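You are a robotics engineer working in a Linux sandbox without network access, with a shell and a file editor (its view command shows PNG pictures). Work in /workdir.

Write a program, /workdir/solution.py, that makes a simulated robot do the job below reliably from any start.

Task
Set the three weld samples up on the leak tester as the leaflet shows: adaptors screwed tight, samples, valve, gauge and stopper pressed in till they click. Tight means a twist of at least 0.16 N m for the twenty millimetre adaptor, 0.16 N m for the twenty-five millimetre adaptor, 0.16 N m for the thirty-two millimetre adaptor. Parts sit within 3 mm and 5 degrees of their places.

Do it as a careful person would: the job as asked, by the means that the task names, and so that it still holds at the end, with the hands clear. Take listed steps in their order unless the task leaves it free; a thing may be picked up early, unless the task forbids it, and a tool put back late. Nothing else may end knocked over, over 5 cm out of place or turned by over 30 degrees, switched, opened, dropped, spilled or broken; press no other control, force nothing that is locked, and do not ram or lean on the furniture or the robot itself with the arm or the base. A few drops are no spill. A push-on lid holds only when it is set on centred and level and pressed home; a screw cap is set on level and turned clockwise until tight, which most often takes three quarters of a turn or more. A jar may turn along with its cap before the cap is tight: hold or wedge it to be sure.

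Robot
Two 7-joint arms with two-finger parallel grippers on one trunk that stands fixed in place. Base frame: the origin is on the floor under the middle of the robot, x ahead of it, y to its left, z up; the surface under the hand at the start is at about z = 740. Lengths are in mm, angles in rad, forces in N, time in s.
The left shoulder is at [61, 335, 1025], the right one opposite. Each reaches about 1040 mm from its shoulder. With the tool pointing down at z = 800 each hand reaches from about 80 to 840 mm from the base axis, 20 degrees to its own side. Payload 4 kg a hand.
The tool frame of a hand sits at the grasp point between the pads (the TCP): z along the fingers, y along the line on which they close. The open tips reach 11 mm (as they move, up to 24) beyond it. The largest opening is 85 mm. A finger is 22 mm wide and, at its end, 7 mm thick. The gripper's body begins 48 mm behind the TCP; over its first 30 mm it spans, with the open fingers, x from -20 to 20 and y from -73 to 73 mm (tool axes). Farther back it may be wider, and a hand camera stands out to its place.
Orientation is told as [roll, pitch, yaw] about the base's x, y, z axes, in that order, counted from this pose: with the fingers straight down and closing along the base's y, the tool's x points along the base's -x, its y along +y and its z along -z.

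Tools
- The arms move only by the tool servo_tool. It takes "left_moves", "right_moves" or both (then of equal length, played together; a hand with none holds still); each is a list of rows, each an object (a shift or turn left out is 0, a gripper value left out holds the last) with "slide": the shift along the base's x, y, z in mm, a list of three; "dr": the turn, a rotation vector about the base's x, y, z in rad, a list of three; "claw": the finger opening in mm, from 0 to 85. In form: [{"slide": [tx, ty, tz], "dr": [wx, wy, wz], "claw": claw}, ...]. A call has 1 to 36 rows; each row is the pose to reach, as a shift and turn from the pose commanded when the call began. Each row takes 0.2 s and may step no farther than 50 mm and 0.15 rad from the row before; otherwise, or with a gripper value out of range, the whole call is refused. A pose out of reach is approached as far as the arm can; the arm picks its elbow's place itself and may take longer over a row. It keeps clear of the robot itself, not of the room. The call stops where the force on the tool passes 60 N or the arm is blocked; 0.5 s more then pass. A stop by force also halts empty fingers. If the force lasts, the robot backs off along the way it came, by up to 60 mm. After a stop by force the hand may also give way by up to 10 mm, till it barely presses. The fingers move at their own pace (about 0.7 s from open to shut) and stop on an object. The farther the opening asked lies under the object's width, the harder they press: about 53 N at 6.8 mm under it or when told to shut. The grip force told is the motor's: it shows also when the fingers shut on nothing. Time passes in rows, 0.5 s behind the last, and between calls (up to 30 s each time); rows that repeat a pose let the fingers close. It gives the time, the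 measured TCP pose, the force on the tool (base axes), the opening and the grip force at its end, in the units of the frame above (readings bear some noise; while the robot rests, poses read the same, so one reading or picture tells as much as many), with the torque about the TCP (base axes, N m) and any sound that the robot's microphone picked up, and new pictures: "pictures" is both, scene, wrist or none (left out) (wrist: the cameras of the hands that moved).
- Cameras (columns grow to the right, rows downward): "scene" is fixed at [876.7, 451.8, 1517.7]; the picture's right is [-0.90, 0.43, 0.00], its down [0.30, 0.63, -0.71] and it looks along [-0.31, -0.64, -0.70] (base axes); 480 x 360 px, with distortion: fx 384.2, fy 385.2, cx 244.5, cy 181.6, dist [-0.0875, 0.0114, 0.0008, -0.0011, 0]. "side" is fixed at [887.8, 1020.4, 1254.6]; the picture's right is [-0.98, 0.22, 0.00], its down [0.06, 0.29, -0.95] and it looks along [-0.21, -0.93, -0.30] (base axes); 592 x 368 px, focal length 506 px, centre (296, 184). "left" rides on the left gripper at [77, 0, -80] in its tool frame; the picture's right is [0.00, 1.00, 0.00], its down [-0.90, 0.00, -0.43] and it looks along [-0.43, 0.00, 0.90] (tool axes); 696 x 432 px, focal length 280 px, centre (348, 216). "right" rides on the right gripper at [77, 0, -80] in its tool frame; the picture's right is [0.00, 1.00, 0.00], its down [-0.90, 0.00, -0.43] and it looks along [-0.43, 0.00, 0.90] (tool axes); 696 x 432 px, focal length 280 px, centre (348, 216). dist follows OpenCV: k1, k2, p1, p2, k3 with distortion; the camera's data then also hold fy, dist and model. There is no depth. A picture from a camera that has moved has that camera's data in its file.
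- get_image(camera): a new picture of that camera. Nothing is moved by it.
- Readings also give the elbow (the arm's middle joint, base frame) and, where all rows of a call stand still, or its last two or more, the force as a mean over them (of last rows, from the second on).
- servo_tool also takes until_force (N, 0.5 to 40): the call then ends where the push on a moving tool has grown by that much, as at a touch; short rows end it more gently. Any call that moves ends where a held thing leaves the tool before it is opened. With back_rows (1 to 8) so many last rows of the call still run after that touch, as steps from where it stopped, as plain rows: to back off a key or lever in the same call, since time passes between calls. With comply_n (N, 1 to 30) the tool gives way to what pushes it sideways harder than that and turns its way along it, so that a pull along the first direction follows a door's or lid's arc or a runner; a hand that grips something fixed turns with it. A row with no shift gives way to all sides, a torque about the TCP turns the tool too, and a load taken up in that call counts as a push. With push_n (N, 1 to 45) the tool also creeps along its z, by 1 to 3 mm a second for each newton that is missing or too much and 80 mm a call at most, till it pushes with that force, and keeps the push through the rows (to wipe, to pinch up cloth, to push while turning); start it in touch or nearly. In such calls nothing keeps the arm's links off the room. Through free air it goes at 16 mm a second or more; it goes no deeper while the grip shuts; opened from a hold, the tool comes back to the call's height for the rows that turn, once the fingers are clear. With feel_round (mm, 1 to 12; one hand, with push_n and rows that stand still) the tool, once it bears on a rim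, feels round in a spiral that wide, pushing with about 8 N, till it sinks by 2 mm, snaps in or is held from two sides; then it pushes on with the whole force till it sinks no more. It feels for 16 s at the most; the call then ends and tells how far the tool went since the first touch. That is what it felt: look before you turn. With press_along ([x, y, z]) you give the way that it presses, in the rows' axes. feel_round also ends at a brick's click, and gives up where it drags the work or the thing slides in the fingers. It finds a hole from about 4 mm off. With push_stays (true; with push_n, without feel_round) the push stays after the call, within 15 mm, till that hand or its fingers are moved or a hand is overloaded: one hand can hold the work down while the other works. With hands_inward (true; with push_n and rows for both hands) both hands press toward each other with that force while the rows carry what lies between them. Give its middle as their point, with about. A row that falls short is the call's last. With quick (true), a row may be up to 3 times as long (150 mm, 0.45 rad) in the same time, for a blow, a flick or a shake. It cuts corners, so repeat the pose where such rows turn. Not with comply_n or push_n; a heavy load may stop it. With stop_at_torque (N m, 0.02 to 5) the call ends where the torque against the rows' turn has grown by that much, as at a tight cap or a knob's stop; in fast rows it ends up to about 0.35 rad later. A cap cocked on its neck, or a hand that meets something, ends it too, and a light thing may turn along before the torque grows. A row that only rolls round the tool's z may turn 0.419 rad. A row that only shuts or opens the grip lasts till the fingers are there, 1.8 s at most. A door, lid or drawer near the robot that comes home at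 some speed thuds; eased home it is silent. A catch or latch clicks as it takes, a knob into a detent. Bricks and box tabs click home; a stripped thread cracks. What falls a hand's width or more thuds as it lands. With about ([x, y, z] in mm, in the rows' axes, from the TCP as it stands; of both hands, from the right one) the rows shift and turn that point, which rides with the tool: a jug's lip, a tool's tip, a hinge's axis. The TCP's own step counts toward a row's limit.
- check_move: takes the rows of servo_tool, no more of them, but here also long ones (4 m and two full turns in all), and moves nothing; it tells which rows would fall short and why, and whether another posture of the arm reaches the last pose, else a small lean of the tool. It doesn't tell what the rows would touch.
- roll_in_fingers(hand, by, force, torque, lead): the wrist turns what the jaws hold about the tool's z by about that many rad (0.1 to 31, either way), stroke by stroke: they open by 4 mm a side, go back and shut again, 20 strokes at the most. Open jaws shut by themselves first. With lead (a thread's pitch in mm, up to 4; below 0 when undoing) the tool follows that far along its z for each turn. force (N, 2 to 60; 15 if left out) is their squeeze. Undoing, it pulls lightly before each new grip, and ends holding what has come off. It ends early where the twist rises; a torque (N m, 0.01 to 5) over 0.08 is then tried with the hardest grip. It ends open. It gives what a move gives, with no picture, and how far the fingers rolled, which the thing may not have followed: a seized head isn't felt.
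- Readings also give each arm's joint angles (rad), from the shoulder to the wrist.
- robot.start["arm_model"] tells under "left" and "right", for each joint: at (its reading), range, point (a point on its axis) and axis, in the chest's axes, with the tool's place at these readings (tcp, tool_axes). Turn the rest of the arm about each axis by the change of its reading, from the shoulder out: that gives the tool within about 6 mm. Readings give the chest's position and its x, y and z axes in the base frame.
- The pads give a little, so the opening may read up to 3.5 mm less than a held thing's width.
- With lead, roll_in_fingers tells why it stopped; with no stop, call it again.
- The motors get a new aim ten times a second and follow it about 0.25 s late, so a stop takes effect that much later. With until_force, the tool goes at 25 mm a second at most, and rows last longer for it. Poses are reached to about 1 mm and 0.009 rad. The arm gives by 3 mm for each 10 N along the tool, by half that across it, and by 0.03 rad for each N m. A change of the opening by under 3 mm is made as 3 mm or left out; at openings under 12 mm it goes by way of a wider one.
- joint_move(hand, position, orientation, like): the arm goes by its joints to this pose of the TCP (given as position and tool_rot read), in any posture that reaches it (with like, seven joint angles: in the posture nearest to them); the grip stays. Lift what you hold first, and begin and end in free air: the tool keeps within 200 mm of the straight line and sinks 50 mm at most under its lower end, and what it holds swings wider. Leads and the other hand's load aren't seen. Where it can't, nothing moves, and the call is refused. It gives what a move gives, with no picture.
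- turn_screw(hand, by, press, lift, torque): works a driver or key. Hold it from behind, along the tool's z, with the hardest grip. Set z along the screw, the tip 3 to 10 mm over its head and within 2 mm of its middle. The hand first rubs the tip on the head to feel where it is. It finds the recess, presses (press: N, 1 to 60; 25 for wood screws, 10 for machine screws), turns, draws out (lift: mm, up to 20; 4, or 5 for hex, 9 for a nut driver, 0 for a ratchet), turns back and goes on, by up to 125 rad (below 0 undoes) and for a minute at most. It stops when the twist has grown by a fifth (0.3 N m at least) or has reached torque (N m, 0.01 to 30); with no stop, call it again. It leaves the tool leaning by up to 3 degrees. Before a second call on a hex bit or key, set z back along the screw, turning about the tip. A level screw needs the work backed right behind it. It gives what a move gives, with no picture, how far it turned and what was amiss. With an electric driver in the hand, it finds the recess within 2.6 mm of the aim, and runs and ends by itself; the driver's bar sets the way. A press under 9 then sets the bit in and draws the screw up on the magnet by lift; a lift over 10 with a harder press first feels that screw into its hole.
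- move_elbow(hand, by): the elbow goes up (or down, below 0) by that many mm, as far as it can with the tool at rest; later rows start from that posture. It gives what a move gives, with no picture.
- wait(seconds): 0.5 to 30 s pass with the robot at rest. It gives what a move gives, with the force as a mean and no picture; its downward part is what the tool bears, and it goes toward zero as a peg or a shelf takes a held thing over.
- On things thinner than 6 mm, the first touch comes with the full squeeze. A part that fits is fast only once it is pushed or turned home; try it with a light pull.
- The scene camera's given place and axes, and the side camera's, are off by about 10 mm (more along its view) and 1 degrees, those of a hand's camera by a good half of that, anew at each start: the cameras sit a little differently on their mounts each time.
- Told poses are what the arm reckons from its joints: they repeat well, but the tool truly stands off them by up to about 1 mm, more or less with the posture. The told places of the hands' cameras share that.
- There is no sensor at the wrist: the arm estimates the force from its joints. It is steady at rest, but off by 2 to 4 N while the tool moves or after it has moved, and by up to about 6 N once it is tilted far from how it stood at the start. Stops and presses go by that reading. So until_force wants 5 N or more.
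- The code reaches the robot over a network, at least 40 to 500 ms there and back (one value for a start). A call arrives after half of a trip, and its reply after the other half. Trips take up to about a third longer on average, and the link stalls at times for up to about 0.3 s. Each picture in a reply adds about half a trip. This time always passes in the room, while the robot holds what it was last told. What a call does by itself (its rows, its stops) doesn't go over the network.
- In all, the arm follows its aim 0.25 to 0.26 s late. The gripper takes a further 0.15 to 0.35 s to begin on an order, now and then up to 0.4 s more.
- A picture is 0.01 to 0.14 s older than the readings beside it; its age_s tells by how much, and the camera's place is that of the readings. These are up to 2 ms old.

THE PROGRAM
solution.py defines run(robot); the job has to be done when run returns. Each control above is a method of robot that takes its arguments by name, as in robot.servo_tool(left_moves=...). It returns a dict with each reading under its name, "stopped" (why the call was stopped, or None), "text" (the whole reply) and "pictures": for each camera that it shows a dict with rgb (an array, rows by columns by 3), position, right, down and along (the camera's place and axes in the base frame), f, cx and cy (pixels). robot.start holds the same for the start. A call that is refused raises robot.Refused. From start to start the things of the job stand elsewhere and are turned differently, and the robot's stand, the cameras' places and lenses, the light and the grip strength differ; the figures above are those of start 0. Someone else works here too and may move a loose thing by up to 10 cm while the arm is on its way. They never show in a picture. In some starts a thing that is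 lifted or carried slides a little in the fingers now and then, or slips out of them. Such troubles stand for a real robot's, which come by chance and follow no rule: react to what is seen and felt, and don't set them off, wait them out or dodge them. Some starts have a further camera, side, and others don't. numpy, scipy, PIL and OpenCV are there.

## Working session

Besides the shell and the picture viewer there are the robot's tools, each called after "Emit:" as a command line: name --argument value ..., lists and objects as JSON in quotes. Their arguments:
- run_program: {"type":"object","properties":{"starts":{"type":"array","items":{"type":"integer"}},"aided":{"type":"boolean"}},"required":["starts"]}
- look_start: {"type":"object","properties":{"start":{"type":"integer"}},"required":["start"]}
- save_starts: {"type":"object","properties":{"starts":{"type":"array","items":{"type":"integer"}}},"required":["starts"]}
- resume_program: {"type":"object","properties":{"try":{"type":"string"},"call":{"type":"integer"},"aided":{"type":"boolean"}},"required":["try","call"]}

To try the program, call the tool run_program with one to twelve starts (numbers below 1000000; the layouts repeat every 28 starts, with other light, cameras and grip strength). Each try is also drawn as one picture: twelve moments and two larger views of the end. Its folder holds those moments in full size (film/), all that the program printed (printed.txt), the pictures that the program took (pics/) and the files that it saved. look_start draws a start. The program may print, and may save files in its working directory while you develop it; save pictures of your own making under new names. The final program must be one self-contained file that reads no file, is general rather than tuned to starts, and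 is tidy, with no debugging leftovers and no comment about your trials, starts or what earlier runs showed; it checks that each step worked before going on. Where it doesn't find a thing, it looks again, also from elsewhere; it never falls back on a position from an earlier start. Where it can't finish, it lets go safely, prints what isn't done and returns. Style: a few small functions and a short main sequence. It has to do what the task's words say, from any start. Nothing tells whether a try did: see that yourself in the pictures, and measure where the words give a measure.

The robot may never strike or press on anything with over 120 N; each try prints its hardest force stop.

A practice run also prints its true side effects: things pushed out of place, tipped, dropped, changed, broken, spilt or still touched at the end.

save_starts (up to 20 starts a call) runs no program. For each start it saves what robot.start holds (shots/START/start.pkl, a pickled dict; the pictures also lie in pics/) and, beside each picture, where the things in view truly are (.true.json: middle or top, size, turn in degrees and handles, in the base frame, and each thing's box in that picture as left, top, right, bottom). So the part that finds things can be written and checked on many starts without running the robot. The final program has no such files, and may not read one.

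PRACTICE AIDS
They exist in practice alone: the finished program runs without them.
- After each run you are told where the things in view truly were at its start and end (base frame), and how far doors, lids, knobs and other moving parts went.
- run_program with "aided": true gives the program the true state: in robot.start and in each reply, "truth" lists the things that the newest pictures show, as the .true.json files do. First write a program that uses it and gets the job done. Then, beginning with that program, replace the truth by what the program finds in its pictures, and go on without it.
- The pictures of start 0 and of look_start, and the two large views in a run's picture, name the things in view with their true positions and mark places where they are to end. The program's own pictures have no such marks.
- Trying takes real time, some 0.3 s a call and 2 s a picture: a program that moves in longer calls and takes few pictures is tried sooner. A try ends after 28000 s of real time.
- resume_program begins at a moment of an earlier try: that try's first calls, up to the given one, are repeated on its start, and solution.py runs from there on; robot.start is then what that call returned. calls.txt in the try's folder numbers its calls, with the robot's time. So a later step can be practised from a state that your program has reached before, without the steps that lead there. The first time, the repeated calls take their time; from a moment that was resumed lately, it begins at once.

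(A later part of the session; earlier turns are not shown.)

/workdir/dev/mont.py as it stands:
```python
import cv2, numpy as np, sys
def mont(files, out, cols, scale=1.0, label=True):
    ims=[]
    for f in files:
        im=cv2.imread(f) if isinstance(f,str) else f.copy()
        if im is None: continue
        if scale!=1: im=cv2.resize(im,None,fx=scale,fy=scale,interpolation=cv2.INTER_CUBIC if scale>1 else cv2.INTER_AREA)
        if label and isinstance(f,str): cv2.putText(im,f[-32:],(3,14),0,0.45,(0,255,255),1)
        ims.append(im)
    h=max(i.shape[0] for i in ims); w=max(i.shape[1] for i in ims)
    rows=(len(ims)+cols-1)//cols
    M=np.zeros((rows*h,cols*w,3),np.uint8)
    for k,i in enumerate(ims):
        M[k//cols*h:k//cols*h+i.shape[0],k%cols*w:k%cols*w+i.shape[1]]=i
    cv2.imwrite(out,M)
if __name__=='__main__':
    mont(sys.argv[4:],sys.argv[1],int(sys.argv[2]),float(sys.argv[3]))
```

View /workdir/dev/m.png

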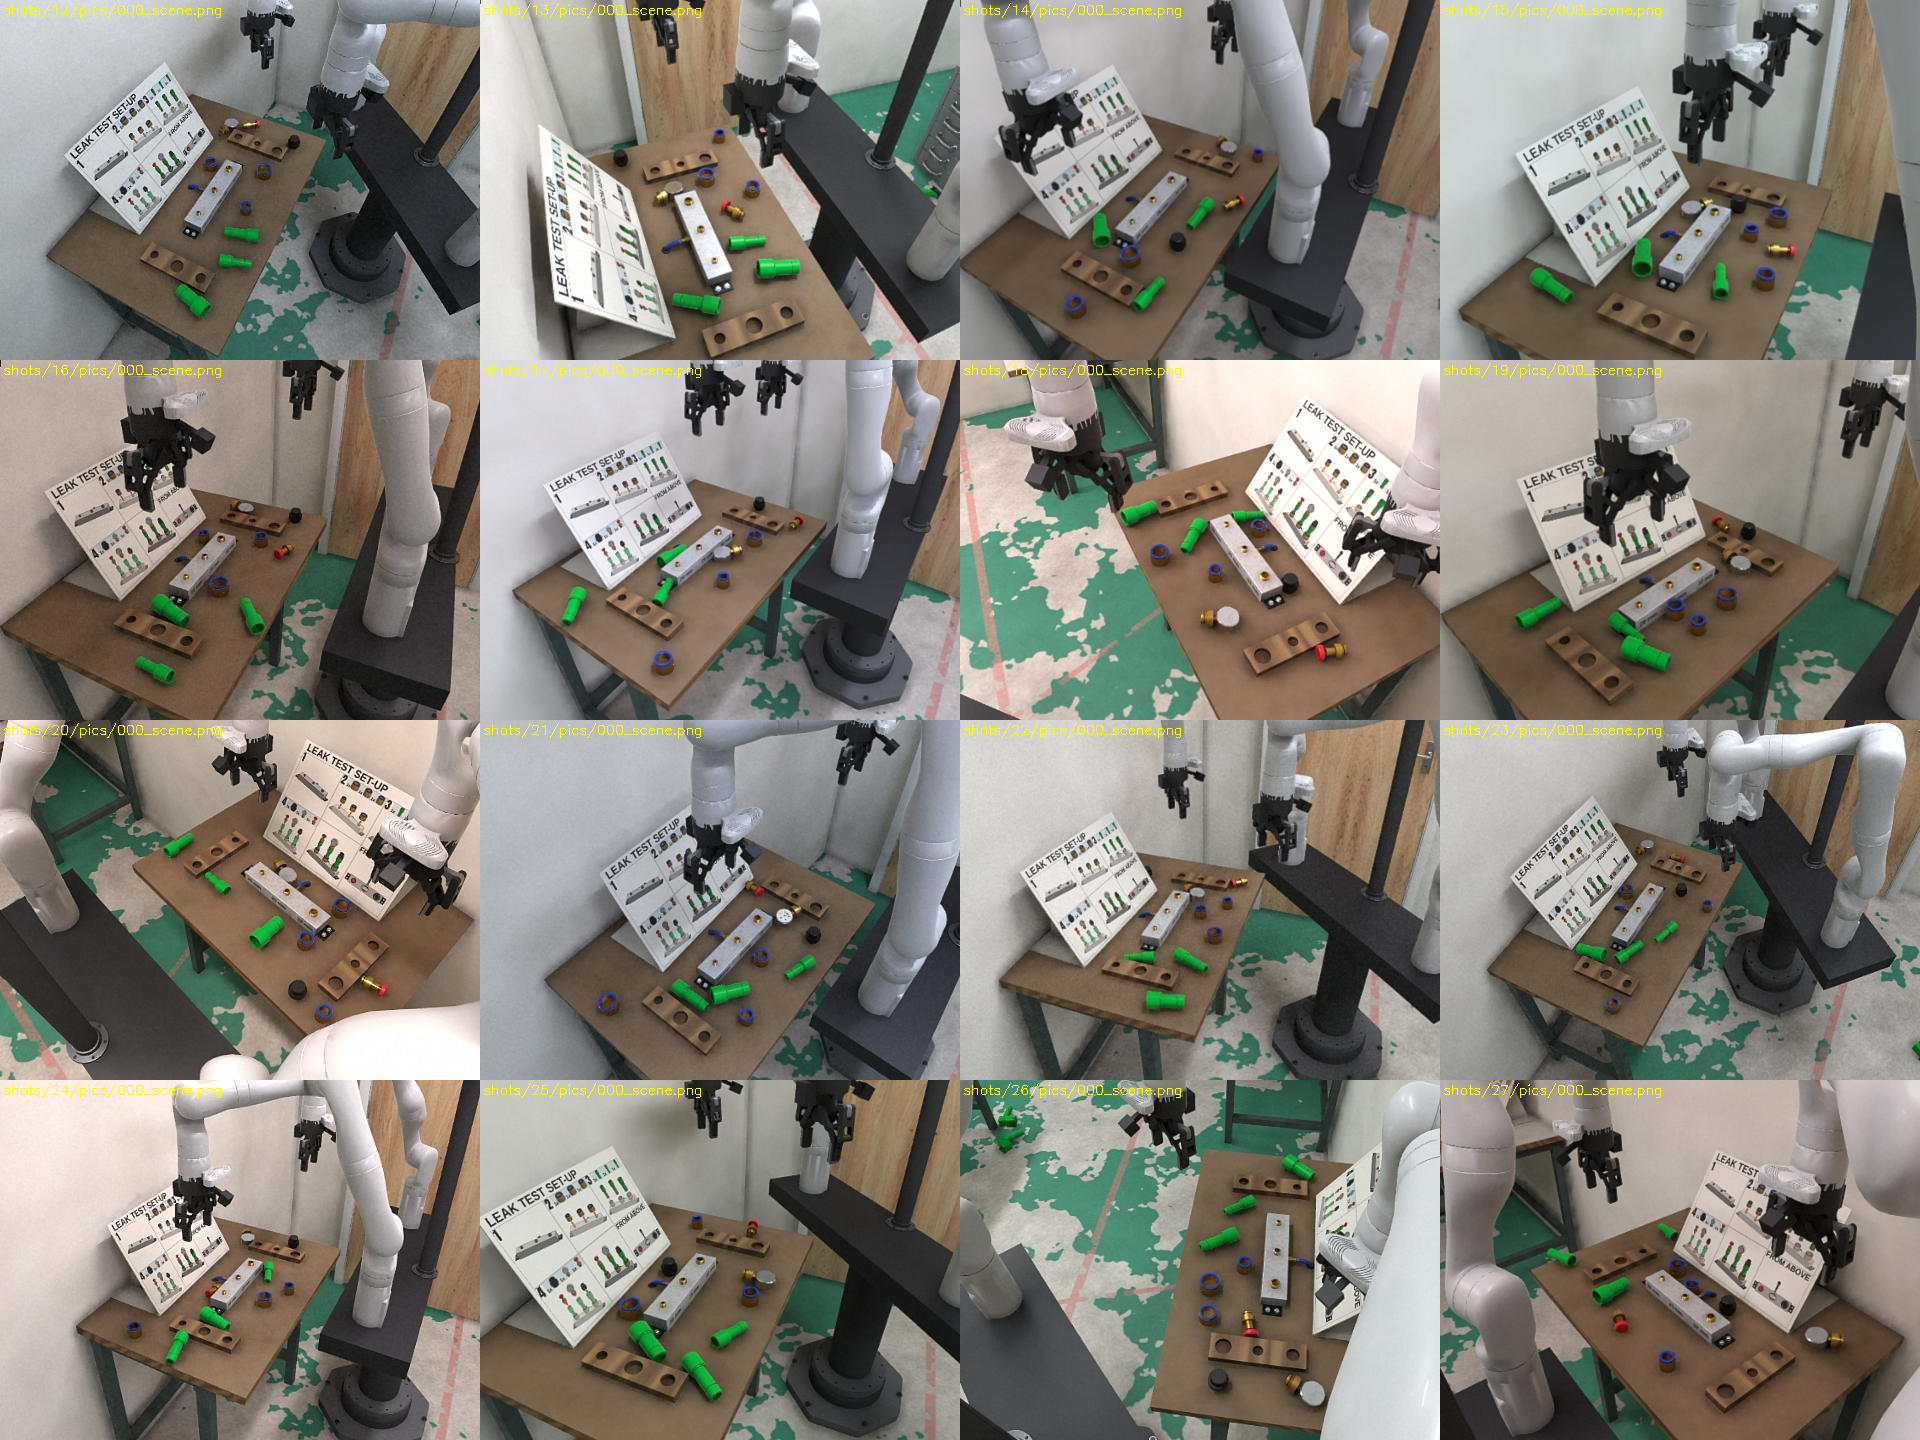

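View /workdir/dev/m2.png

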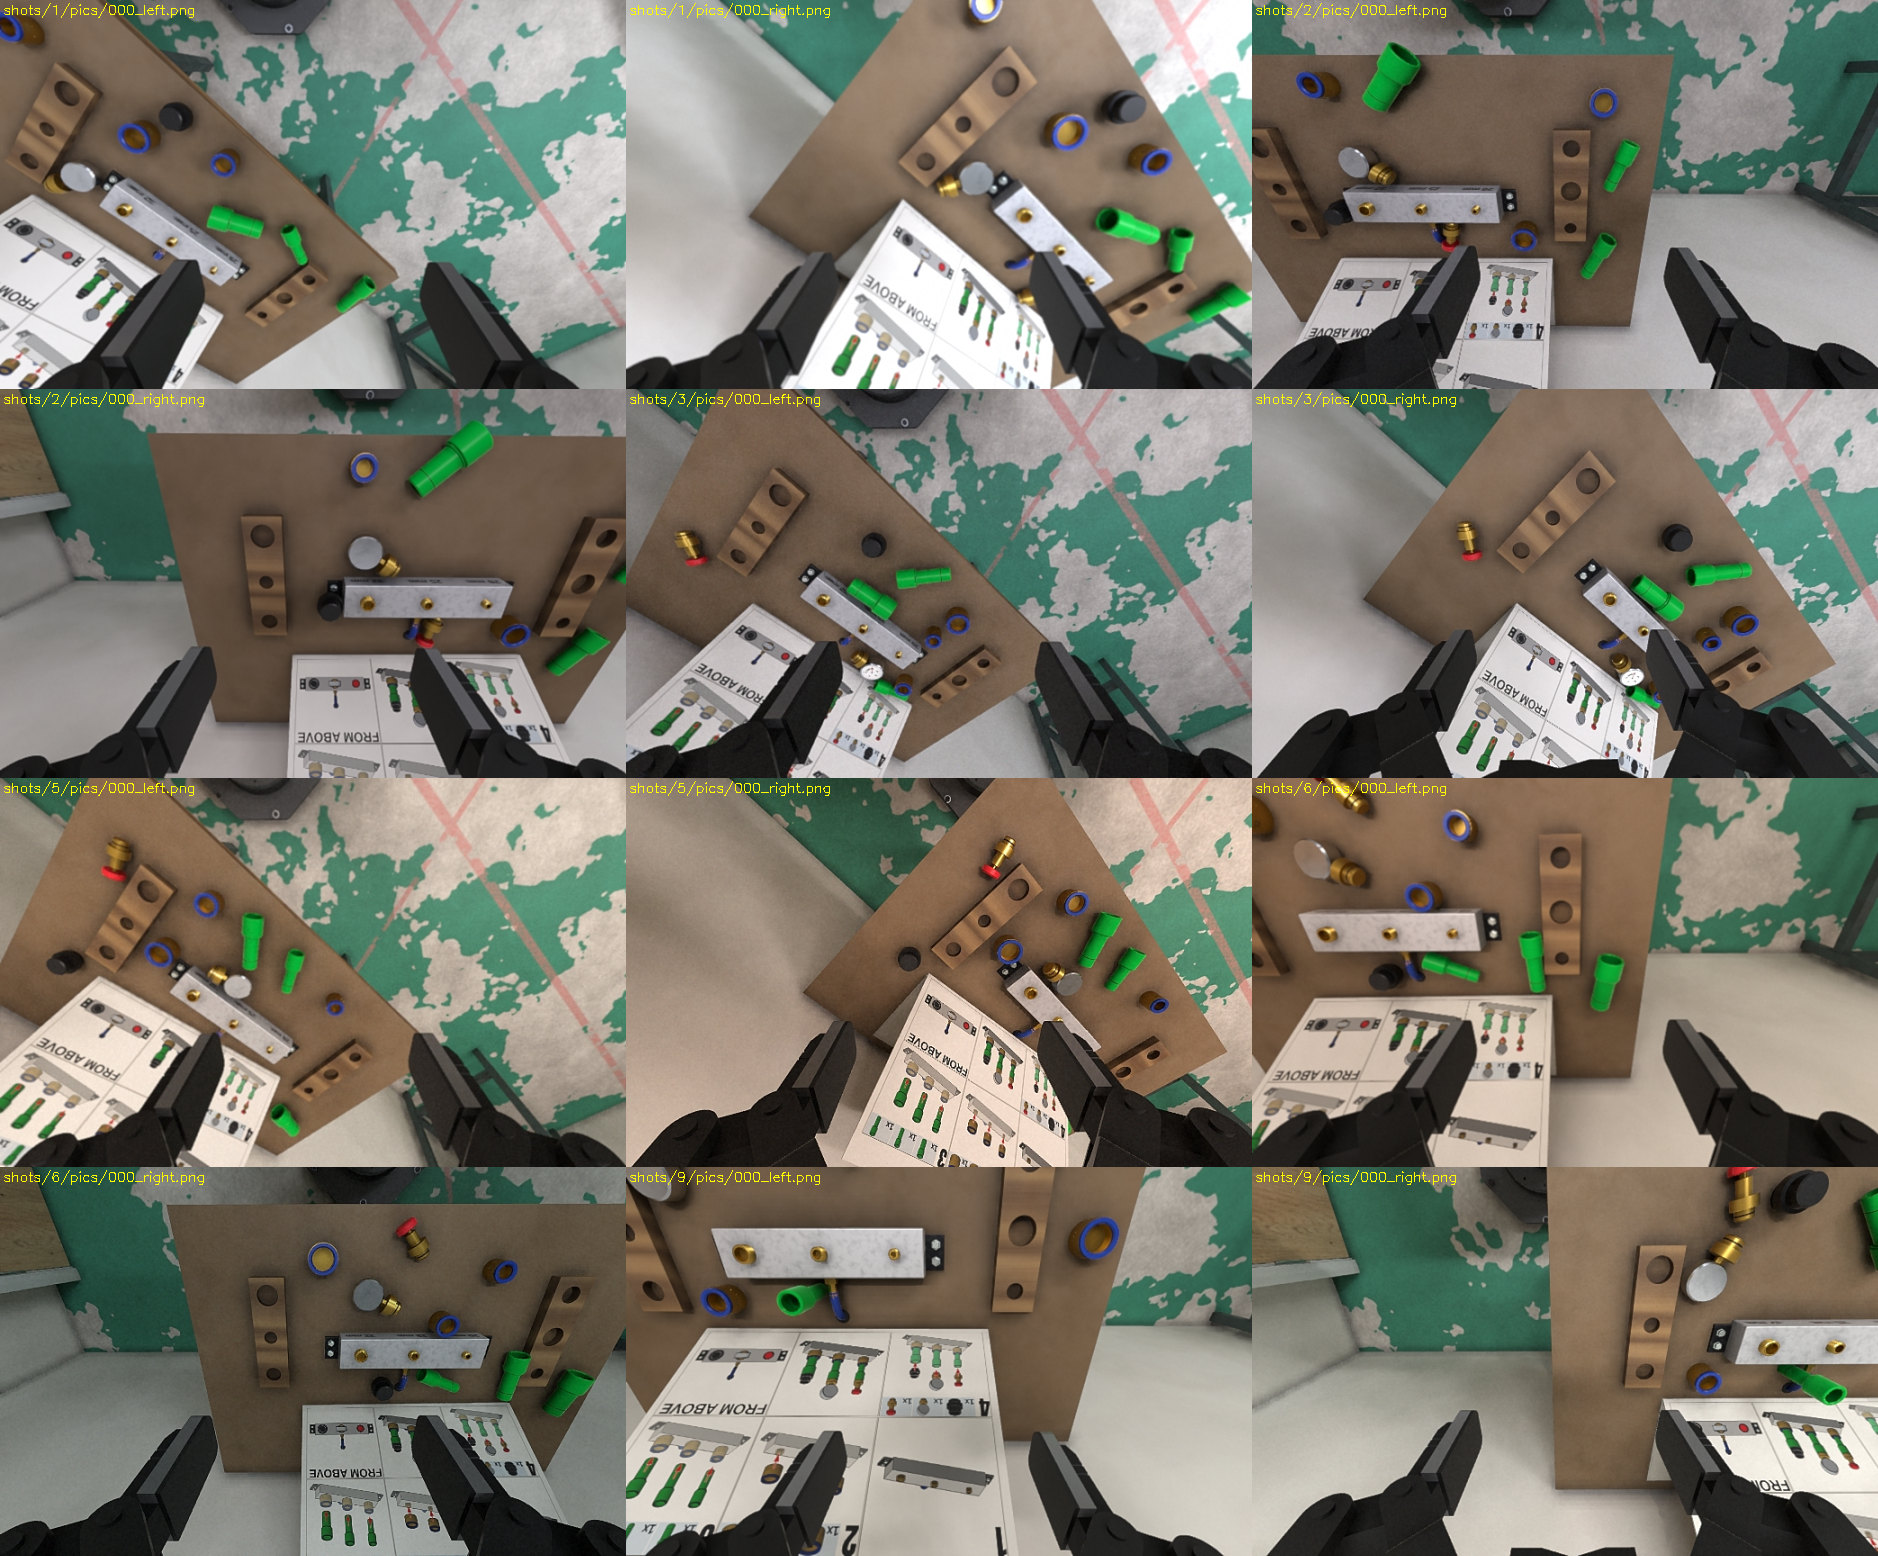

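```bash
cd /workdir; python3 - <<'E'
import json,glob,pickle
import numpy as np
short={'twenty millimetre adaptor':'a20','twenty-five millimetre adaptor':'a25','thirty-two millimetre adaptor':'a32','twenty millimetre weld sample':'s20','twenty-five millimetre weld sample':'s25','thirty-two millimetre weld sample':'s32','bleed valve':'val','pressure gauge':'gau','blanking stopper':'sto','leaflet':'leaf'}
for i in range(28):
    T={}
    for f in glob.glob(f'shots/{i}/pics/*.true.json'):
        for t in json.load(open(f))['things']: T[short[t['name']]]=t
    s=pickle.load(open(f'shots/{i}/start.pkl','rb'))
    l=T.get('leaf',{'centre':None,'yaw':None})
    print(i,len(T),len(s['pictures']),l['centre'],l['yaw'],s['left_position'],s['right_position'], s['chest position'][2])
    print('    ',' '.join('%s(%d,%d,%d|%d,%d)'%(n,*t['centre'],t['yaw'],t['tilt']) for n,t in sorted(T.items()) if n!='leaf'))
E
```

```text
0 10 4 [784.0, -343.0, 873.0] -135.0 [533.6, 101.0, 1004.5] [425.4, -337.9, 1081.8] 1024.8
     a20(499,-189,756|4,0) a25(419,-172,756|-26,0) a32(958,-117,756|11,0) gau(632,-293,755|-4,96) s20(825,-77,753|29,85) s25(644,93,756|147,86) s32(582,-9,760|63,85) sto(359,-357,760|-55,0) val(578,-139,755|14,89)
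1 10 4 [776.0, -270.0, 873.0] -136.0 [435.2, 147.0, 1080.8] [458.0, -292.7, 1024.5] 1024.6
     a20(313,-239,756|-178,0) a25(492,6,756|-47,0) a32(452,-121,756|-35,0) gau(523,-252,755|-162,96) s20(656,114,754|1,85) s25(781,235,756|35,86) s32(604,11,759|68,85) sto(422,-55,760|-49,0) val(756,-115,755|-162,89)
2 10 4 [845.0, -24.0, 873.0] -89.0 [498.4, 217.7, 1058.1] [505.5, -198.2, 1037.6] 1024.9
     a20(433,-136,756|112,0) a25(456,264,756|-46,0) a32(685,138,756|-143,0) gau(554,-108,755|-30,96) s20(554,297,754|53,85) s25(733,270,756|47,86) s32(427,-32,760|-74,85) sto(633,-171,765|64,0) val(684,3,755|167,89)
3 10 4 [811.0, -101.0, 873.0] -134.0 [419.6, 187.4, 1102.0] [448.0, -101.9, 1051.8] 1024.7
     a20(668,173,756|55,0) a25(804,104,756|153,0) a32(627,222,756|-51,0) gau(744,28,755|-55,96) s20(826,73,753|121,85) s25(533,158,756|165,86) s32(575,58,760|172,85) sto(472,74,760|-2,0) val(477,-249,755|-175,89)
4 9 4 None None [442.4, 126.6, 1086.4] [477.2, -260.6, 1058.7] 1024.7
     a20(515,-76,756|105,0) a25(696,-70,756|19,0) a32(476,282,756|157,0) gau(611,-207,755|-122,96) s20(580,280,753|97,85) s25(671,59,756|-97,86) s32(547,47,760|56,85) sto(451,-244,760|-158,0) val(542,-220,755|95,89)
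5 10 4 [752.0, -111.0, 873.0] -129.0 [416.2, 195.5, 1091.6] [417.5, -193.6, 1098.5] 1024.8
     a20(603,233,756|-75,0) a25(411,27,756|-109,0) a32(493,-70,756|-139,0) gau(551,39,755|144,96) s20(535,152,754|-17,85) s25(477,86,756|-12,86) s32(948,120,759|24,85) sto(510,-246,760|56,0) val(344,-100,755|150,89)
6 10 4 [740.0, -7.0, 873.0] -89.0 [492.3, 230.7, 1046.2] [415.9, -196.4, 1097.4] 1024.8
     a20(386,94,756|-20,0) a25(471,26,756|96,0) a32(368,-181,756|-94,0) gau(429,-94,755|-25,96) s20(585,43,754|82,85) s25(576,176,756|74,86) s32(611,290,760|-4,85) sto(597,-65,760|154,0) val(343,-45,755|40,89)
7 10 4 [795.0, -169.0, 873.0] -132.0 [518.6, 160.1, 1040.3] [447.6, -309.3, 1058.2] 1024.8
     a20(425,-231,756|73,0) a25(637,152,756|-156,0) a32(507,-5,756|-4,0) gau(539,115,755|12,96) s20(970,79,754|52,85) s25(569,22,756|-149,86) s32(691,263,759|102,85) sto(417,-17,760|-140,0) val(575,-167,755|174,89)
8 10 4 [790.0, -118.0, 873.0] -135.0 [413.6, 201.4, 1086.9] [500.0, -212.9, 1055.5] 1024.8
     a20(402,65,756|138,0) a25(565,125,756|-42,0) a32(537,203,756|12,0) gau(347,-131,755|-93,96) s20(517,59,754|130,85) s25(677,198,756|84,86) s32(788,105,760|96,85) sto(506,-257,760|120,0) val(330,-23,755|-37,89)
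9 10 4 [620.0, 431.0, 873.0] -90.0 [490.6, 570.7, 1027.2] [371.4, 61.8, 1007.9] 1025.0
     a20(272,526,756|14,0) a25(480,272,756|174,0) a32(403,758,756|166,0) gau(323,247,755|64,96) s20(469,402,782|93,0) s25(277,445,756|148,86) s32(275,746,759|-62,85) sto(242,320,760|-84,0) val(240,263,755|18,89)
10 10 4 [690.0, 44.0, 873.0] -90.0 [420.0, 188.2, 1089.7] [444.2, -117.8, 1099.2] 1024.8
     a20(486,-149,756|93,0) a25(354,-141,756|42,0) a32(407,180,756|67,0) gau(518,-289,755|36,96) s20(282,148,753|153,85) s25(535,147,756|-160,86) s32(323,370,759|-113,85) sto(538,-68,760|-59,0) val(316,-27,755|178,89)
11 10 4 [774.0, -105.0, 873.0] -133.0 [414.8, 198.0, 1088.3] [508.0, -192.5, 1032.8] 1024.9
     a20(601,135,756|-32,0) a25(940,113,756|28,0) a32(504,145,756|137,0) gau(490,38,755|126,96) s20(738,139,758|139,83) s25(610,266,756|11,86) s32(711,47,759|49,85) sto(522,-251,760|29,0) val(380,-142,755|45,89)
12 10 4 [825.0, -224.0, 873.0] -135.0 [448.7, 99.6, 1087.8] [450.2, -305.4, 1033.9] 1024.9
     a20(595,9,756|162,0) a25(648,-184,756|160,0) a32(497,-103,756|-48,0) gau(545,-331,755|-57,96) s20(674,158,754|156,85) s25(632,84,756|41,86) s32(806,224,759|-59,85) sto(359,-188,760|13,0) val(466,-319,755|-6,89)
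13 10 4 [742.0, 75.0, 873.0] -90.0 [436.5, 144.1, 1063.7] [487.5, -239.3, 1061.0] 1024.8
     a20(352,-244,756|168,0) a25(347,-15,756|53,0) a32(445,-97,756|66,0) gau(552,-81,756|-69,94) s20(425,130,754|170,85) s25(585,232,756|37,86) s32(392,221,759|164,85) sto(645,-249,760|15,0) val(420,33,755|123,89)
14 10 4 [644.0, 356.0, 873.0] -90.0 [441.7, 608.8, 1075.8] [373.5, 43.5, 1060.6] 1024.8
     a20(262,42,756|-178,0) a25(391,706,756|96,0) a32(370,542,756|-61,0) gau(373,42,755|-120,96) s20(276,599,753|-159,85) s25(297,343,756|157,86) s32(487,511,760|-3,85) sto(295,453,760|105,0) val(238,265,755|63,89)
15 10 4 [742.0, -25.0, 873.0] -90.0 [448.1, 102.2, 1064.6] [460.0, -289.5, 1064.1] 1024.7
     a20(425,-105,756|133,0) a25(347,23,756|113,0) a32(387,-191,756|63,0) gau(578,-142,755|146,96) s20(427,63,754|-43,85) s25(712,235,756|172,86) s32(600,78,760|17,85) sto(491,-197,760|-80,0) val(346,-81,755|22,89)
16 9 4 None None [442.5, 546.9, 1085.0] [376.0, 26.0, 1093.0] 1024.8
     a20(587,217,756|-87,0) a25(430,163,756|175,0) a32(442,390,756|108,0) gau(561,19,755|-101,96) s20(444,654,753|60,85) s25(334,444,756|-117,86) s32(499,513,760|95,85) sto(384,1,760|-40,0) val(351,184,755|-113,89)
17 10 4 [635.0, 560.0, 873.0] -86.0 [430.8, 446.1, 1093.0] [450.9, 91.1, 1049.1] 1024.8
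     a20(300,579,756|-14,0) a25(255,852,756|63,0) a32(328,377,756|-82,0) gau(357,477,755|144,96) s20(399,694,755|110,90) s25(543,857,756|53,86) s32(472,576,759|-163,85) sto(418,198,760|-26,0) val(266,232,755|88,89)
18 10 4 [825.0, -153.0, 873.0] -135.0 [412.4, 202.8, 1090.6] [481.8, -251.8, 1018.1] 1024.8
     a20(594,50,756|95,0) a25(767,-9,756|66,0) a32(602,191,756|-66,0) gau(483,4,755|20,96) s20(804,29,754|-149,85) s25(687,139,756|105,86) s32(720,299,759|33,85) sto(617,-117,760|104,0) val(481,-230,755|-65,89)
19 10 4 [774.0, 389.0, 873.0] -92.0 [457.6, 606.2, 1060.4] [374.7, 32.7, 1040.8] 1024.9
     a20(456,457,756|-155,0) a25(522,456,756|-97,0) a32(464,354,756|91,0) gau(533,231,755|-100,96) s20(550,566,757|-129,79) s25(725,660,756|-17,86) s32(474,585,759|132,85) sto(588,103,760|-151,0) val(666,121,755|162,89)
20 10 4 [742.0, -25.0, 873.0] -90.0 [527.4, 129.8, 1007.9] [453.3, -300.1, 1086.0] 1024.9
     a20(348,-297,756|-54,0) a25(457,-148,756|177,0) a32(598,-146,756|150,0) gau(580,38,755|-18,96) s20(422,136,754|-3,85) s25(436,318,756|76,86) s32(407,-67,760|-74,85) sto(347,-222,760|-4,0) val(482,-331,755|104,89)
21 10 4 [626.0, 397.0, 873.0] -87.0 [419.6, 503.5, 1072.8] [375.6, 14.8, 1088.1] 1024.9
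     a20(277,574,756|-87,0) a25(345,419,756|-44,0) a32(551,752,756|-83,0) gau(369,254,756|-18,94) s20(253,381,754|110,85) s25(415,614,756|111,86) s32(347,546,760|161,85) sto(277,274,760|168,0) val(508,228,755|-10,89)
22 10 4 [819.0, -285.0, 873.0] -139.0 [452.1, 83.3, 1064.2] [504.3, -372.6, 1006.6] 1024.9
     a20(431,-157,756|47,0) a25(530,-151,756|100,0) a32(544,-28,756|-119,0) gau(498,-265,755|-161,96) s20(772,-37,754|67,85) s25(652,42,756|118,86) s32(770,147,759|154,85) sto(598,-449,760|-128,0) val(331,-253,755|174,89)
23 10 4 [790.0, -118.0, 873.0] -135.0 [425.3, 174.7, 1073.3] [434.6, -150.9, 1087.3] 1024.8
     a20(409,84,756|177,0) a25(792,337,756|-166,0) a32(646,-69,756|-149,0) gau(526,-263,755|-60,96) s20(572,139,754|105,85) s25(701,172,756|121,86) s32(813,136,759|49,85) sto(467,-11,760|90,0) val(428,-170,755|-39,89)
24 10 4 [700.0, 401.0, 873.0] -90.0 [467.3, 590.2, 1058.4] [368.8, 73.8, 1072.3] 1025.0
     a20(315,328,756|-60,0) a25(620,706,756|73,0) a32(359,413,756|-7,0) gau(578,97,755|-147,96) s20(411,274,754|-174,85) s25(477,708,756|103,86) s32(440,567,759|99,85) sto(409,58,760|172,0) val(518,442,755|-99,89)
25 10 4 [852.0, -59.0, 873.0] -133.0 [422.4, 182.1, 1092.3] [500.3, -212.8, 1031.0] 1024.8
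     a20(537,-215,756|86,0) a25(536,158,756|123,0) a32(795,100,756|-167,0) gau(486,100,755|-130,96) s20(622,245,753|135,85) s25(712,330,756|101,86) s32(784,215,759|22,85) sto(677,-17,760|156,0) val(398,-123,755|58,89)
26 10 4 [782.0, -83.0, 873.0] -137.0 [487.4, 240.7, 1014.3] [494.2, -224.8, 1041.3] 1024.9
     a20(558,66,756|-49,0) a25(410,12,756|173,0) a32(461,72,756|-144,0) gau(461,-235,755|21,96) s20(671,221,754|170,85) s25(557,162,756|97,86) s32(894,227,759|-12,85) sto(337,-118,760|145,0) val(468,-58,755|57,89)
27 10 4 [692.0, 375.0, 873.0] -90.0 [385.9, 564.9, 1005.9] [454.1, 71.0, 1054.1] 1024.8
     a20(332,260,756|78,0) a25(520,410,756|-43,0) a32(545,498,756|-6,0) gau(634,98,755|-146,96) s20(637,666,754|9,85) s25(330,743,755|161,83) s32(361,526,760|44,85) sto(542,305,760|-11,0) val(321,427,755|69,89)
```

```bash
cd /workdir; cat > dev/base.py <<'E'
import numpy as np, cv2, pickle
from scipy.spatial.transform import Rotation as Rot
R0=np.diag([-1.,1,-1])
def unit(v): v=np.asarray(v,float); return v/np.linalg.norm(v)
class B:
    def __init__(s,robot): s.r=robot; s.last=robot.start; s.n=0
    def pose(s,h):
        return np.array(s.last[h+'_position']), Rot.from_euler('xyz',s.last[h+'_tool_rot']).as_matrix()@R0
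    def go(s,h,p,R=None,claw=None,step=45,**kw):
        p0,Ra=s.pose(h)
        if R is None: R=Ra
        d=np.asarray(p,float)-p0; w=Rot.from_matrix(R@Ra.T).as_rotvec()
        n=int(max(1,np.ceil(np.linalg.norm(d)/step),np.ceil(np.linalg.norm(w)/0.14)))
        rows=[dict(slide=(d*k/n).tolist(),dr=(w*k/n).tolist()) for k in range(1,n+1)]
        if claw is not None:
            for r in rows: r['claw']=claw
        s.last=s.r.servo_tool(**{h+'_moves':rows},**kw)
        if s.last['stopped']: print('STOP',s.last['stopped'])
        return s.last
    def cam_at(s,h,eye,target,down):
        a=unit(np.array(target,float)-eye); d=np.array(down,float); d=unit(d-a*(d@a)); r=np.cross(d,a)
        C=np.array([[0,1,0],[-0.9024,0,-0.4309],[-0.4309,0,0.9024]]).T
        R=np.array([r,d,a]).T@C.T
        R=Rot.from_matrix(R).as_matrix()
        return np.array(eye)-R@[77,0,-80],R
E
cat dev/base.py > solution.py; cat >> solution.py <<'E'
def run(robot):
    b=B(robot)
    print([m for m in dir(robot) if not m.startswith('_')])
    import os,sys
    print(os.getcwd(), os.listdir('.'), os.path.exists('/workdir/dev'))
    print(robot.start.get('truth'))
    b.go('left',[400,400,1100])
    c=np.array([845,-24,873.])
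    n=unit([-0.8,0,0.6]); up=np.array([0.6,0,0.8])
    for off,dist in [((0,0),300),((0,-120),210),((0,120),210)]:
        t=c+up*off[0]+np.array([0,off[1],0])
        p,R=b.cam_at('right',t+n*dist,t,up)
        r=b.go('right',p,R,pictures='wrist')
        print(r['text'])
    print(r.keys())
    r=robot.get_image(camera='right'); print(r.keys(), r['text'])
    r=robot.check_move(right_moves=[dict(slide=[0,0,50]),dict(slide=[900,0,50])]); print({k:v for k,v in r.items() if k!='pictures'})
E
```

```text
(no output)
```

Emit:
run_program --starts '[2]' --aided true

```text
start 2: the program ran to its end; ended at 8 s after 6 calls; force stops 0; side effects: none; picture: runs/003_start2/film.png
truly, at the start (base frame, mm): twenty millimetre adaptor middle [433.0, -136.0, 756.0], turned 112.0 degrees; twenty millimetre weld sample middle [554.0, 297.0, 754.0], turned 53.0 degrees; bleed valve middle [684.0, 3.0, 755.0], turned 167.0 degrees; twenty-five millimetre adaptor middle [456.0, 264.0, 756.0], turned -46.0 degrees; twenty-five millimetre weld sample middle [733.0, 270.0, 756.0], turned 47.0 degrees; pressure gauge middle [554.0, -108.0, 755.0], turned -30.0 degrees; thirty-two millimetre adaptor middle [685.0, 138.0, 756.0], turned -143.0 degrees; thirty-two millimetre weld sample middle [427.0, -32.0, 760.0], turned -74.0 degrees; blanking stopper middle [633.0, -171.0, 765.0], turned 64.0 degrees; leaflet middle [845.0, -24.0, 873.0], turned -89.0 degrees
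truly, at the end (base frame, mm): twenty millimetre adaptor middle [433.0, -136.0, 756.0], turned 112.0 degrees; twenty millimetre weld sample middle [554.0, 297.0, 754.0], turned 53.0 degrees; bleed valve middle [684.0, 3.0, 755.0], turned 167.0 degrees; twenty-five millimetre adaptor middle [456.0, 264.0, 756.0], turned -46.0 degrees; twenty-five millimetre weld sample middle [733.0, 270.0, 756.0], turned 47.0 degrees; pressure gauge middle [554.0, -108.0, 755.0], turned -30.0 degrees; thirty-two millimetre adaptor middle [685.0, 138.0, 756.0], turned -143.0 degrees; thirty-two millimetre weld sample middle [427.0, -32.0, 760.0], turned -74.0 degrees; blanking stopper middle [633.0, -171.0, 765.0], turned 64.0 degrees; leaflet middle [845.0, -24.0, 873.0], turned -89.0 degrees
001, 1.0, 0.0], [0.0, 0.0, 1.0]]
dict_keys(['stopped', 'text', 't', 'left_position', 'left_tool_rot', 'left_force', 'left_torque', 'left_finger_gap', 'left_grip_force', 'left_joint angles', 'left_elbow', 'right_position', 'right_tool_rot', 'right_force', 'right_torque', 'right_finger_gap', 'right_grip_force', 'right_joint angles', 'right_elbow', 'right hand out of reach, approached as far as the arm can', "right joints allow a turn about the tool's z of", 'chest position', 'chest axes', 'truth', 'pictures'])
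dict_keys(['stopped', 'text', 'taken', 'truth', 'pictures']) taken
{'stopped': None, 'text': 'right hand would fall short: row 1, 2 (row 1: joint 4 at its end (1 is at the shoulder); short by 40.0 mm and 0.0 rad; no clear posture reaches the last pose from here)', 'right hand would fall short': 'row 1, 2 (row 1: joint 4 at its end (1 is at the shoulder); short by 40.0 mm and 0.0 rad; no clear posture reaches the last pose from here)', 'truth': [{'name': 'twenty millimetre adaptor', 'centre': [433.0, -136.0, 756.0], 'size': [34.0, 34.0, 32.0], 'yaw': 112.0, 'tilt': 0, 'foot_top_z': [740.0, 772.0]}, {'name': 'twenty millimetre weld sample', 'centre': [554.0, 297.0, 754.0], 'size': [29.0, 29.0, 84.0], 'yaw': 53.0, 'tilt': 85, 'foot_top_z': [732.0, 776.0]}, {'name': 'bleed valve', 'centre': [684.0, 3.0, 755.0], 'size': [30.0, 30.0, 58.0], 'yaw': 167.0, 'tilt': 89, 'foot_top_z': [739.0, 770.0]}, {'name': 'twenty-five millimetre adaptor', 'centre': [456.0, 264.0, 756.0], 'size': [39.0, 39.0, 32.0], 'yaw': -46.0, 'tilt': 0, 'foot_top_z': [740.0, 772.0]}, {'name': 'twenty-five millimetre weld sample', 'centre': [733.0, 270.0, 756.0], 'size': [34.0, 34.0, 96.0], 'yaw': 47.0, 'tilt': 86, 'foot_top_z': [732.0, 779.0]}, {'name': 'pressure gauge', 'centre': [554.0, -108.0, 755.0], 'size': [50.0, 34.0, 81.0], 'yaw': -30.0, 'tilt': 96, 'foot_top_z': [733.0, 777.0]}, {'name': 'thirty-two millimetre adaptor', 'centre': [685.0, 138.0, 756.0], 'size': [46.0, 46.0, 32.0], 'yaw': -143.0, 'tilt': 0, 'foot_top_z': [740.0, 772.0]}, {'name': 'thirty-two millimetre weld sample', 'centre': [427.0, -32.0, 760.0], 'size': [41.0, 41.0, 90.0], 'yaw': -74.0, 'tilt': 85, 'foot_top_z': [734.0, 785.0]}, {'name': 'blanking stopper', 'centre': [633.0, -171.0, 765.0], 'size': [41.0, 41.0, 40.0], 'yaw': 64.0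, 'tilt': 0, 'foot_top_z': [745.0, 785.0]}, {'name': 'leaflet', 'centre': [845.0, -24.0, 873.0], 'size': [420.0, 193.0, 265.0], 'yaw': -89.0, 'tilt': 0, 'foot_top_z': [740.0, 1005.0]}]}
```

```bash
cd /workdir; ls -R runs/003_start2 | head -40; cat runs/003_start2/calls.txt | cut -c1-200; cut -c1-400 runs/003_start2/printed.txt | grep -v '^left\|^chest' | head -50; python3 dev/mont.py dev/m.png 2 1.35 runs/003_start2/pics/*right.png
```

```text
runs/003_start2:
calls.txt
film
film.png
pics
printed.txt
solution.py

runs/003_start2/film:
00_0s.png
01_0s.png
02_0s.png
03_5s.png
04_5s.png
05_5s.png
06_5s.png
07_5s.png
08_5s.png
09_8s.png
10_8s.png
11_8s.png

runs/003_start2/pics:
000_left.json
000_left.png
000_right.json
000_right.png
000_scene.json
000_scene.png
000_side.json
000_side.png
002_right.json
002_right.png
003_right.json
003_right.png
005_right.json
005_right.png
006_right.json
006_right.png
1 1.7 s servo_tool
2 3.6 s servo_tool
3 5.0 s servo_tool
4 7.3 s servo_tool
5 7.4 s get_image
6 7.5 s check_move
['Refused', 'start']
/workdir/runs/003_start2 ['.link', 'solution.py', 'printed.txt', 'pics'] True
[{'name': 'twenty millimetre adaptor', 'centre': [433.0, -136.0, 756.0], 'size': [34.0, 34.0, 32.0], 'yaw': 112.0, 'tilt': 0, 'foot_top_z': [740.0, 772.0]}, {'name': 'twenty millimetre weld sample', 'centre': [554.0, 297.0, 754.0], 'size': [29.0, 29.0, 84.0], 'yaw': 53.0, 'tilt': 85, 'foot_top_z': [732.0, 776.0]}, {'name': 'bleed valve', 'centre': [684.0, 3.0, 755.0], 'size': [30.0, 30.0, 58.0], '
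t: 3.6
right_position: [710.4, -23.5, 1017.2]
right_tool_rot: [-0.004, -0.478, 0.0]
right_force: [-1.0, 0.2, 0.3]
right_torque: [-0.18, -0.15, -0.06]
right_finger_gap: 85.3
right_grip_force: 0.0
right_joint angles: [0.281, 0.817, -0.649, 0.962, 0.829, 1.169, 2.246]
right_elbow: [353.9, -252.1, 1316.2]
right joints allow a turn about the tool's z of: [6.109, -0.873]
t: 5.0
right_position: [782.6, -143.6, 964.5]
right_tool_rot: [0.005, -0.488, -0.001]
right_force: [-1.6, 1.0, 1.2]
right_torque: [-0.17, -0.13, -0.24]
right_finger_gap: 85.3
right_grip_force: 0.3
right_joint angles: [0.04, 0.89, -0.658, 1.009, 0.819, 0.991, 2.426]
right_elbow: [384.1, -324.0, 1293.2]
right joints allow a turn about the tool's z of: [6.283, -0.698]
t: 7.3
right_position: [780.2, 75.0, 962.7]
right_tool_rot: [0.0, -0.485, 0.004]
right_force: [-1.4, 0.5, 0.6]
right_torque: [-0.14, -0.19, -0.14]
right_finger_gap: 85.3
right_grip_force: 0.0
right_joint angles: [0.602, 1.272, -0.555, 0.042, 0.826, 1.435, 2.536]
right_elbow: [393.9, -107.9, 1152.1]
right hand out of reach, approached as far as the arm can: row 6 (row 6: joint 4 at its end (1 is at the shoulder); short by 21.0 mm and 0.0 rad)
right joints allow a turn about the tool's z of: [5.585, -0.524]
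dict_keys(['stopped', 'text', 't', 'left_position', 'left_tool_rot', 'left_force', 'left_torque', 'left_finger_gap', 'left_grip_force', 'left_joint angles', 'left_elbow', 'right_position', 'right_tool_rot', 'right_force', 'right_torque', 'right_finger_gap', 'right_grip_force', 'right_joint angles', 'right_elbow', 'right hand out of reach, approached as far as the arm can', "right joints allow a tu
dict_keys(['stopped', 'text', 'taken', 'truth', 'pictures']) taken
{'stopped': None, 'text': 'right hand would fall short: row 1, 2 (row 1: joint 4 at its end (1 is at the shoulder); short by 40.0 mm and 0.0 rad; no clear posture reaches the last pose from here)', 'right hand would fall short': 'row 1, 2 (row 1: joint 4 at its end (1 is at the shoulder); short by 40.0 mm and 0.0 rad; no clear posture reaches the last pose from here)', 'truth': [{'name': 'twenty m
```

View /workdir/dev/m.png

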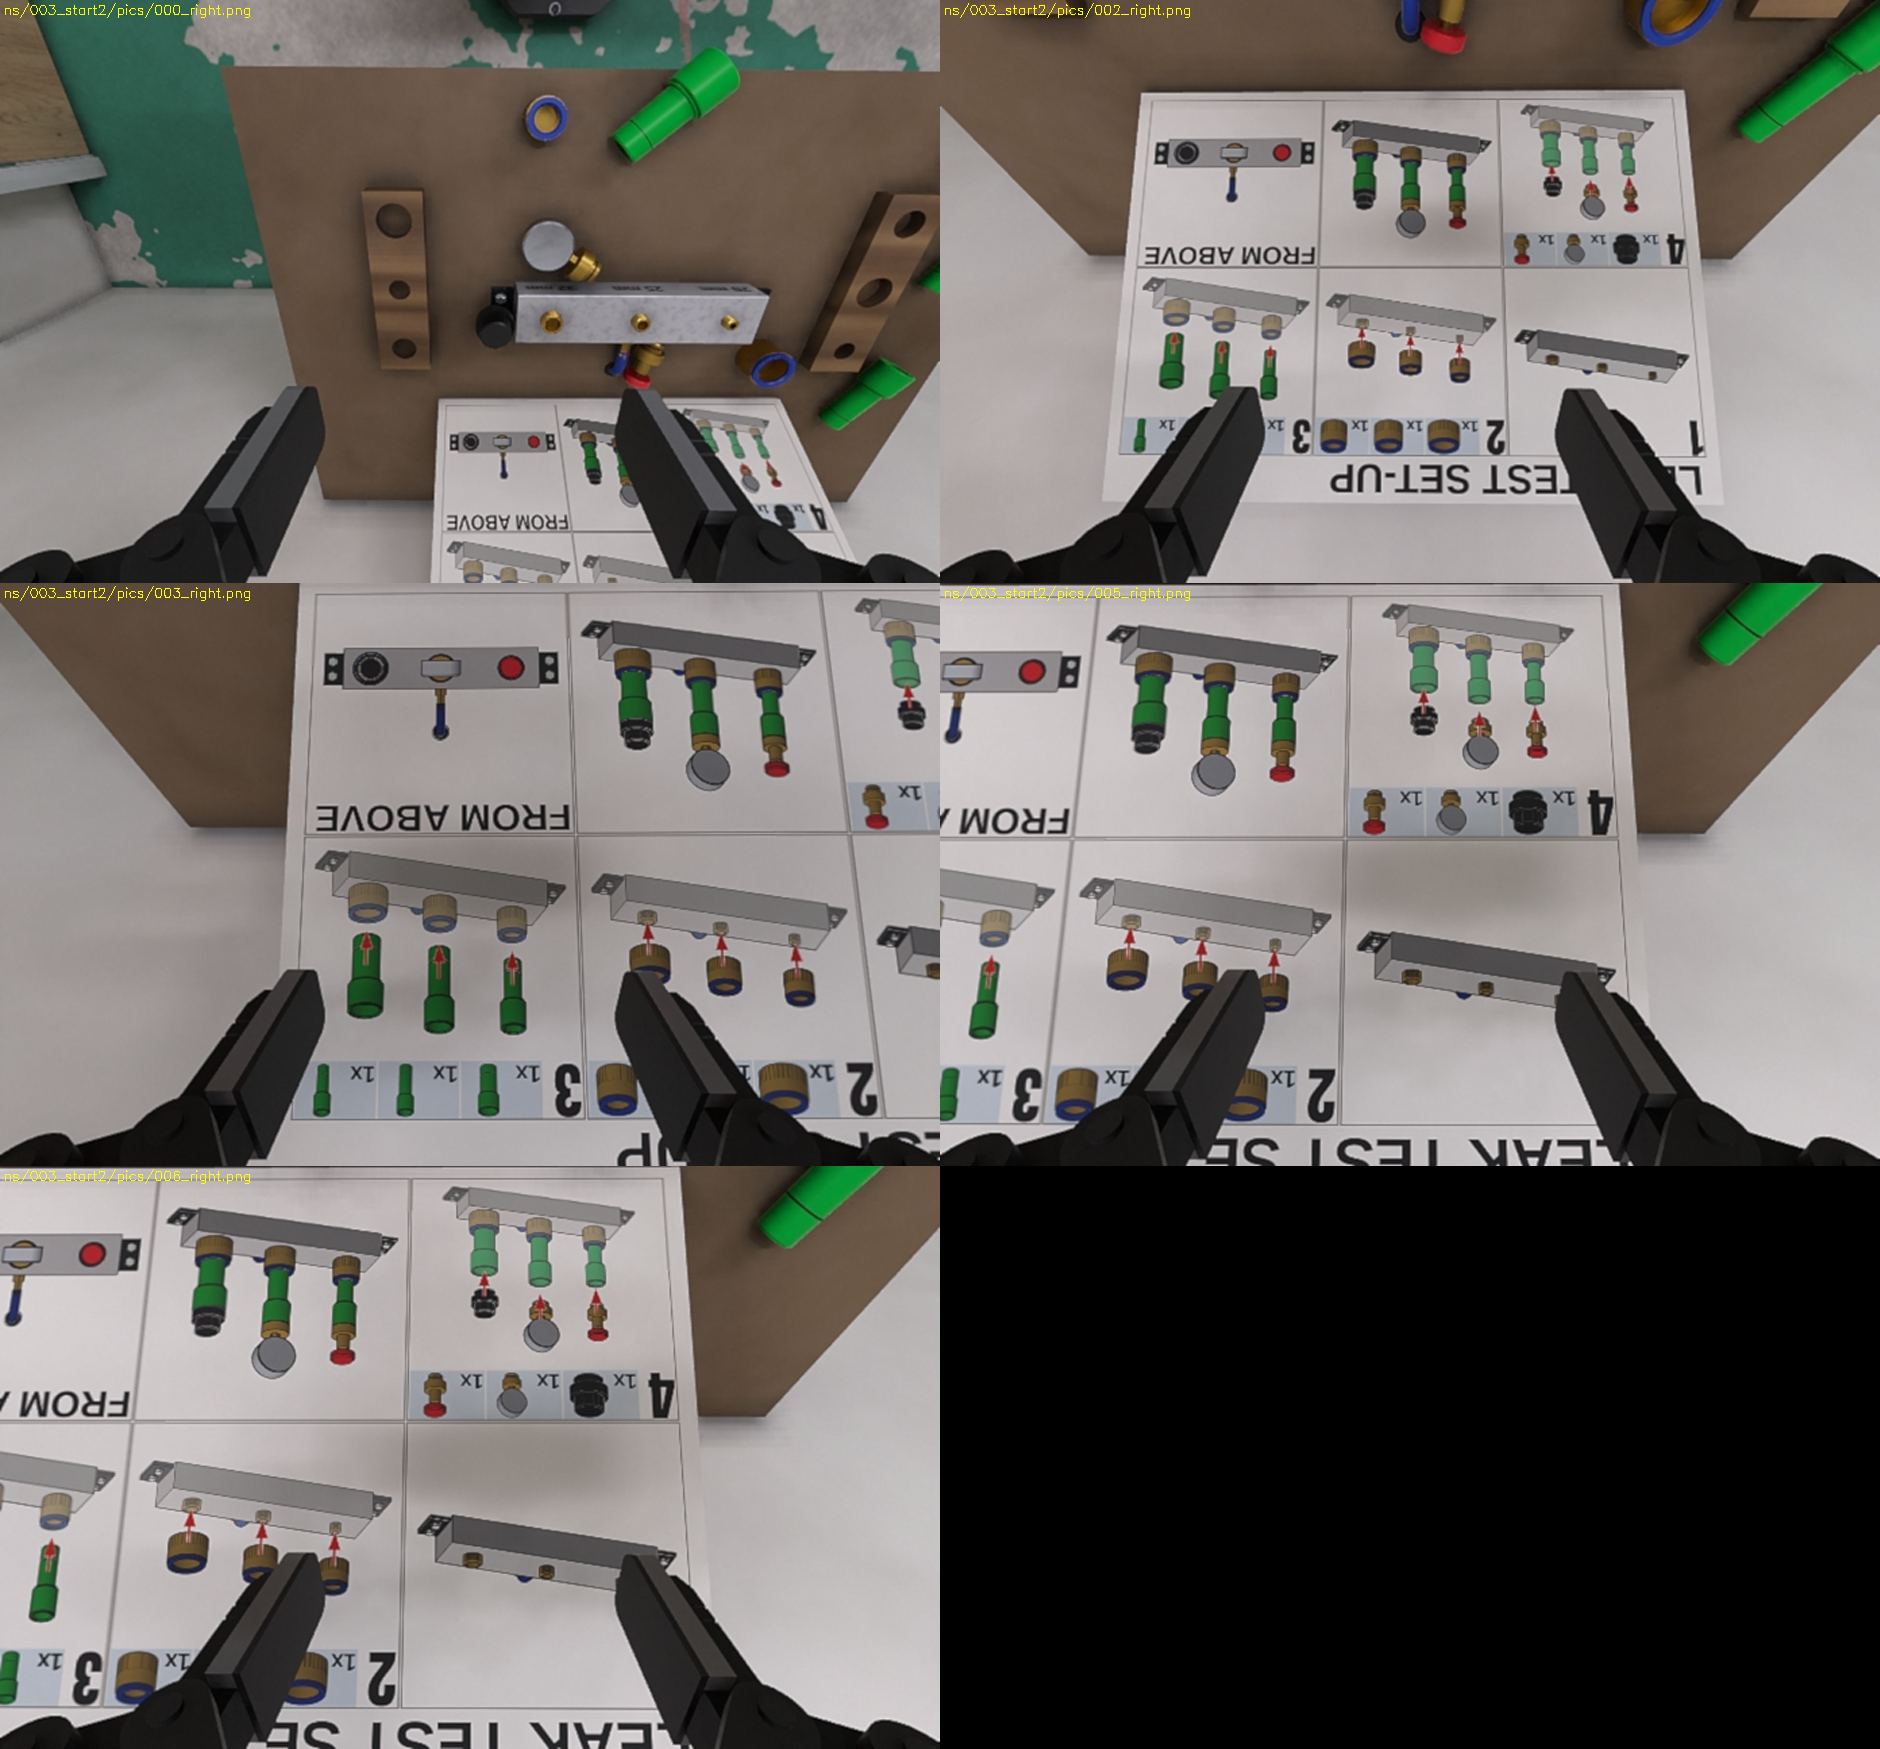

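```bash
cd /workdir; python3 - <<'E'
import cv2
a=cv2.imread('runs/003_start2/pics/003_right.png')[0:200,220:696][::-1,::-1]
b=cv2.imread('runs/003_start2/pics/005_right.png')[0:200,60:536][::-1,::-1]
import numpy as np
cv2.imwrite('dev/m.png',cv2.resize(np.vstack([a,b]),None,fx=3,fy=3,interpolation=cv2.INTER_CUBIC))
E
```

```text
(no output)
```

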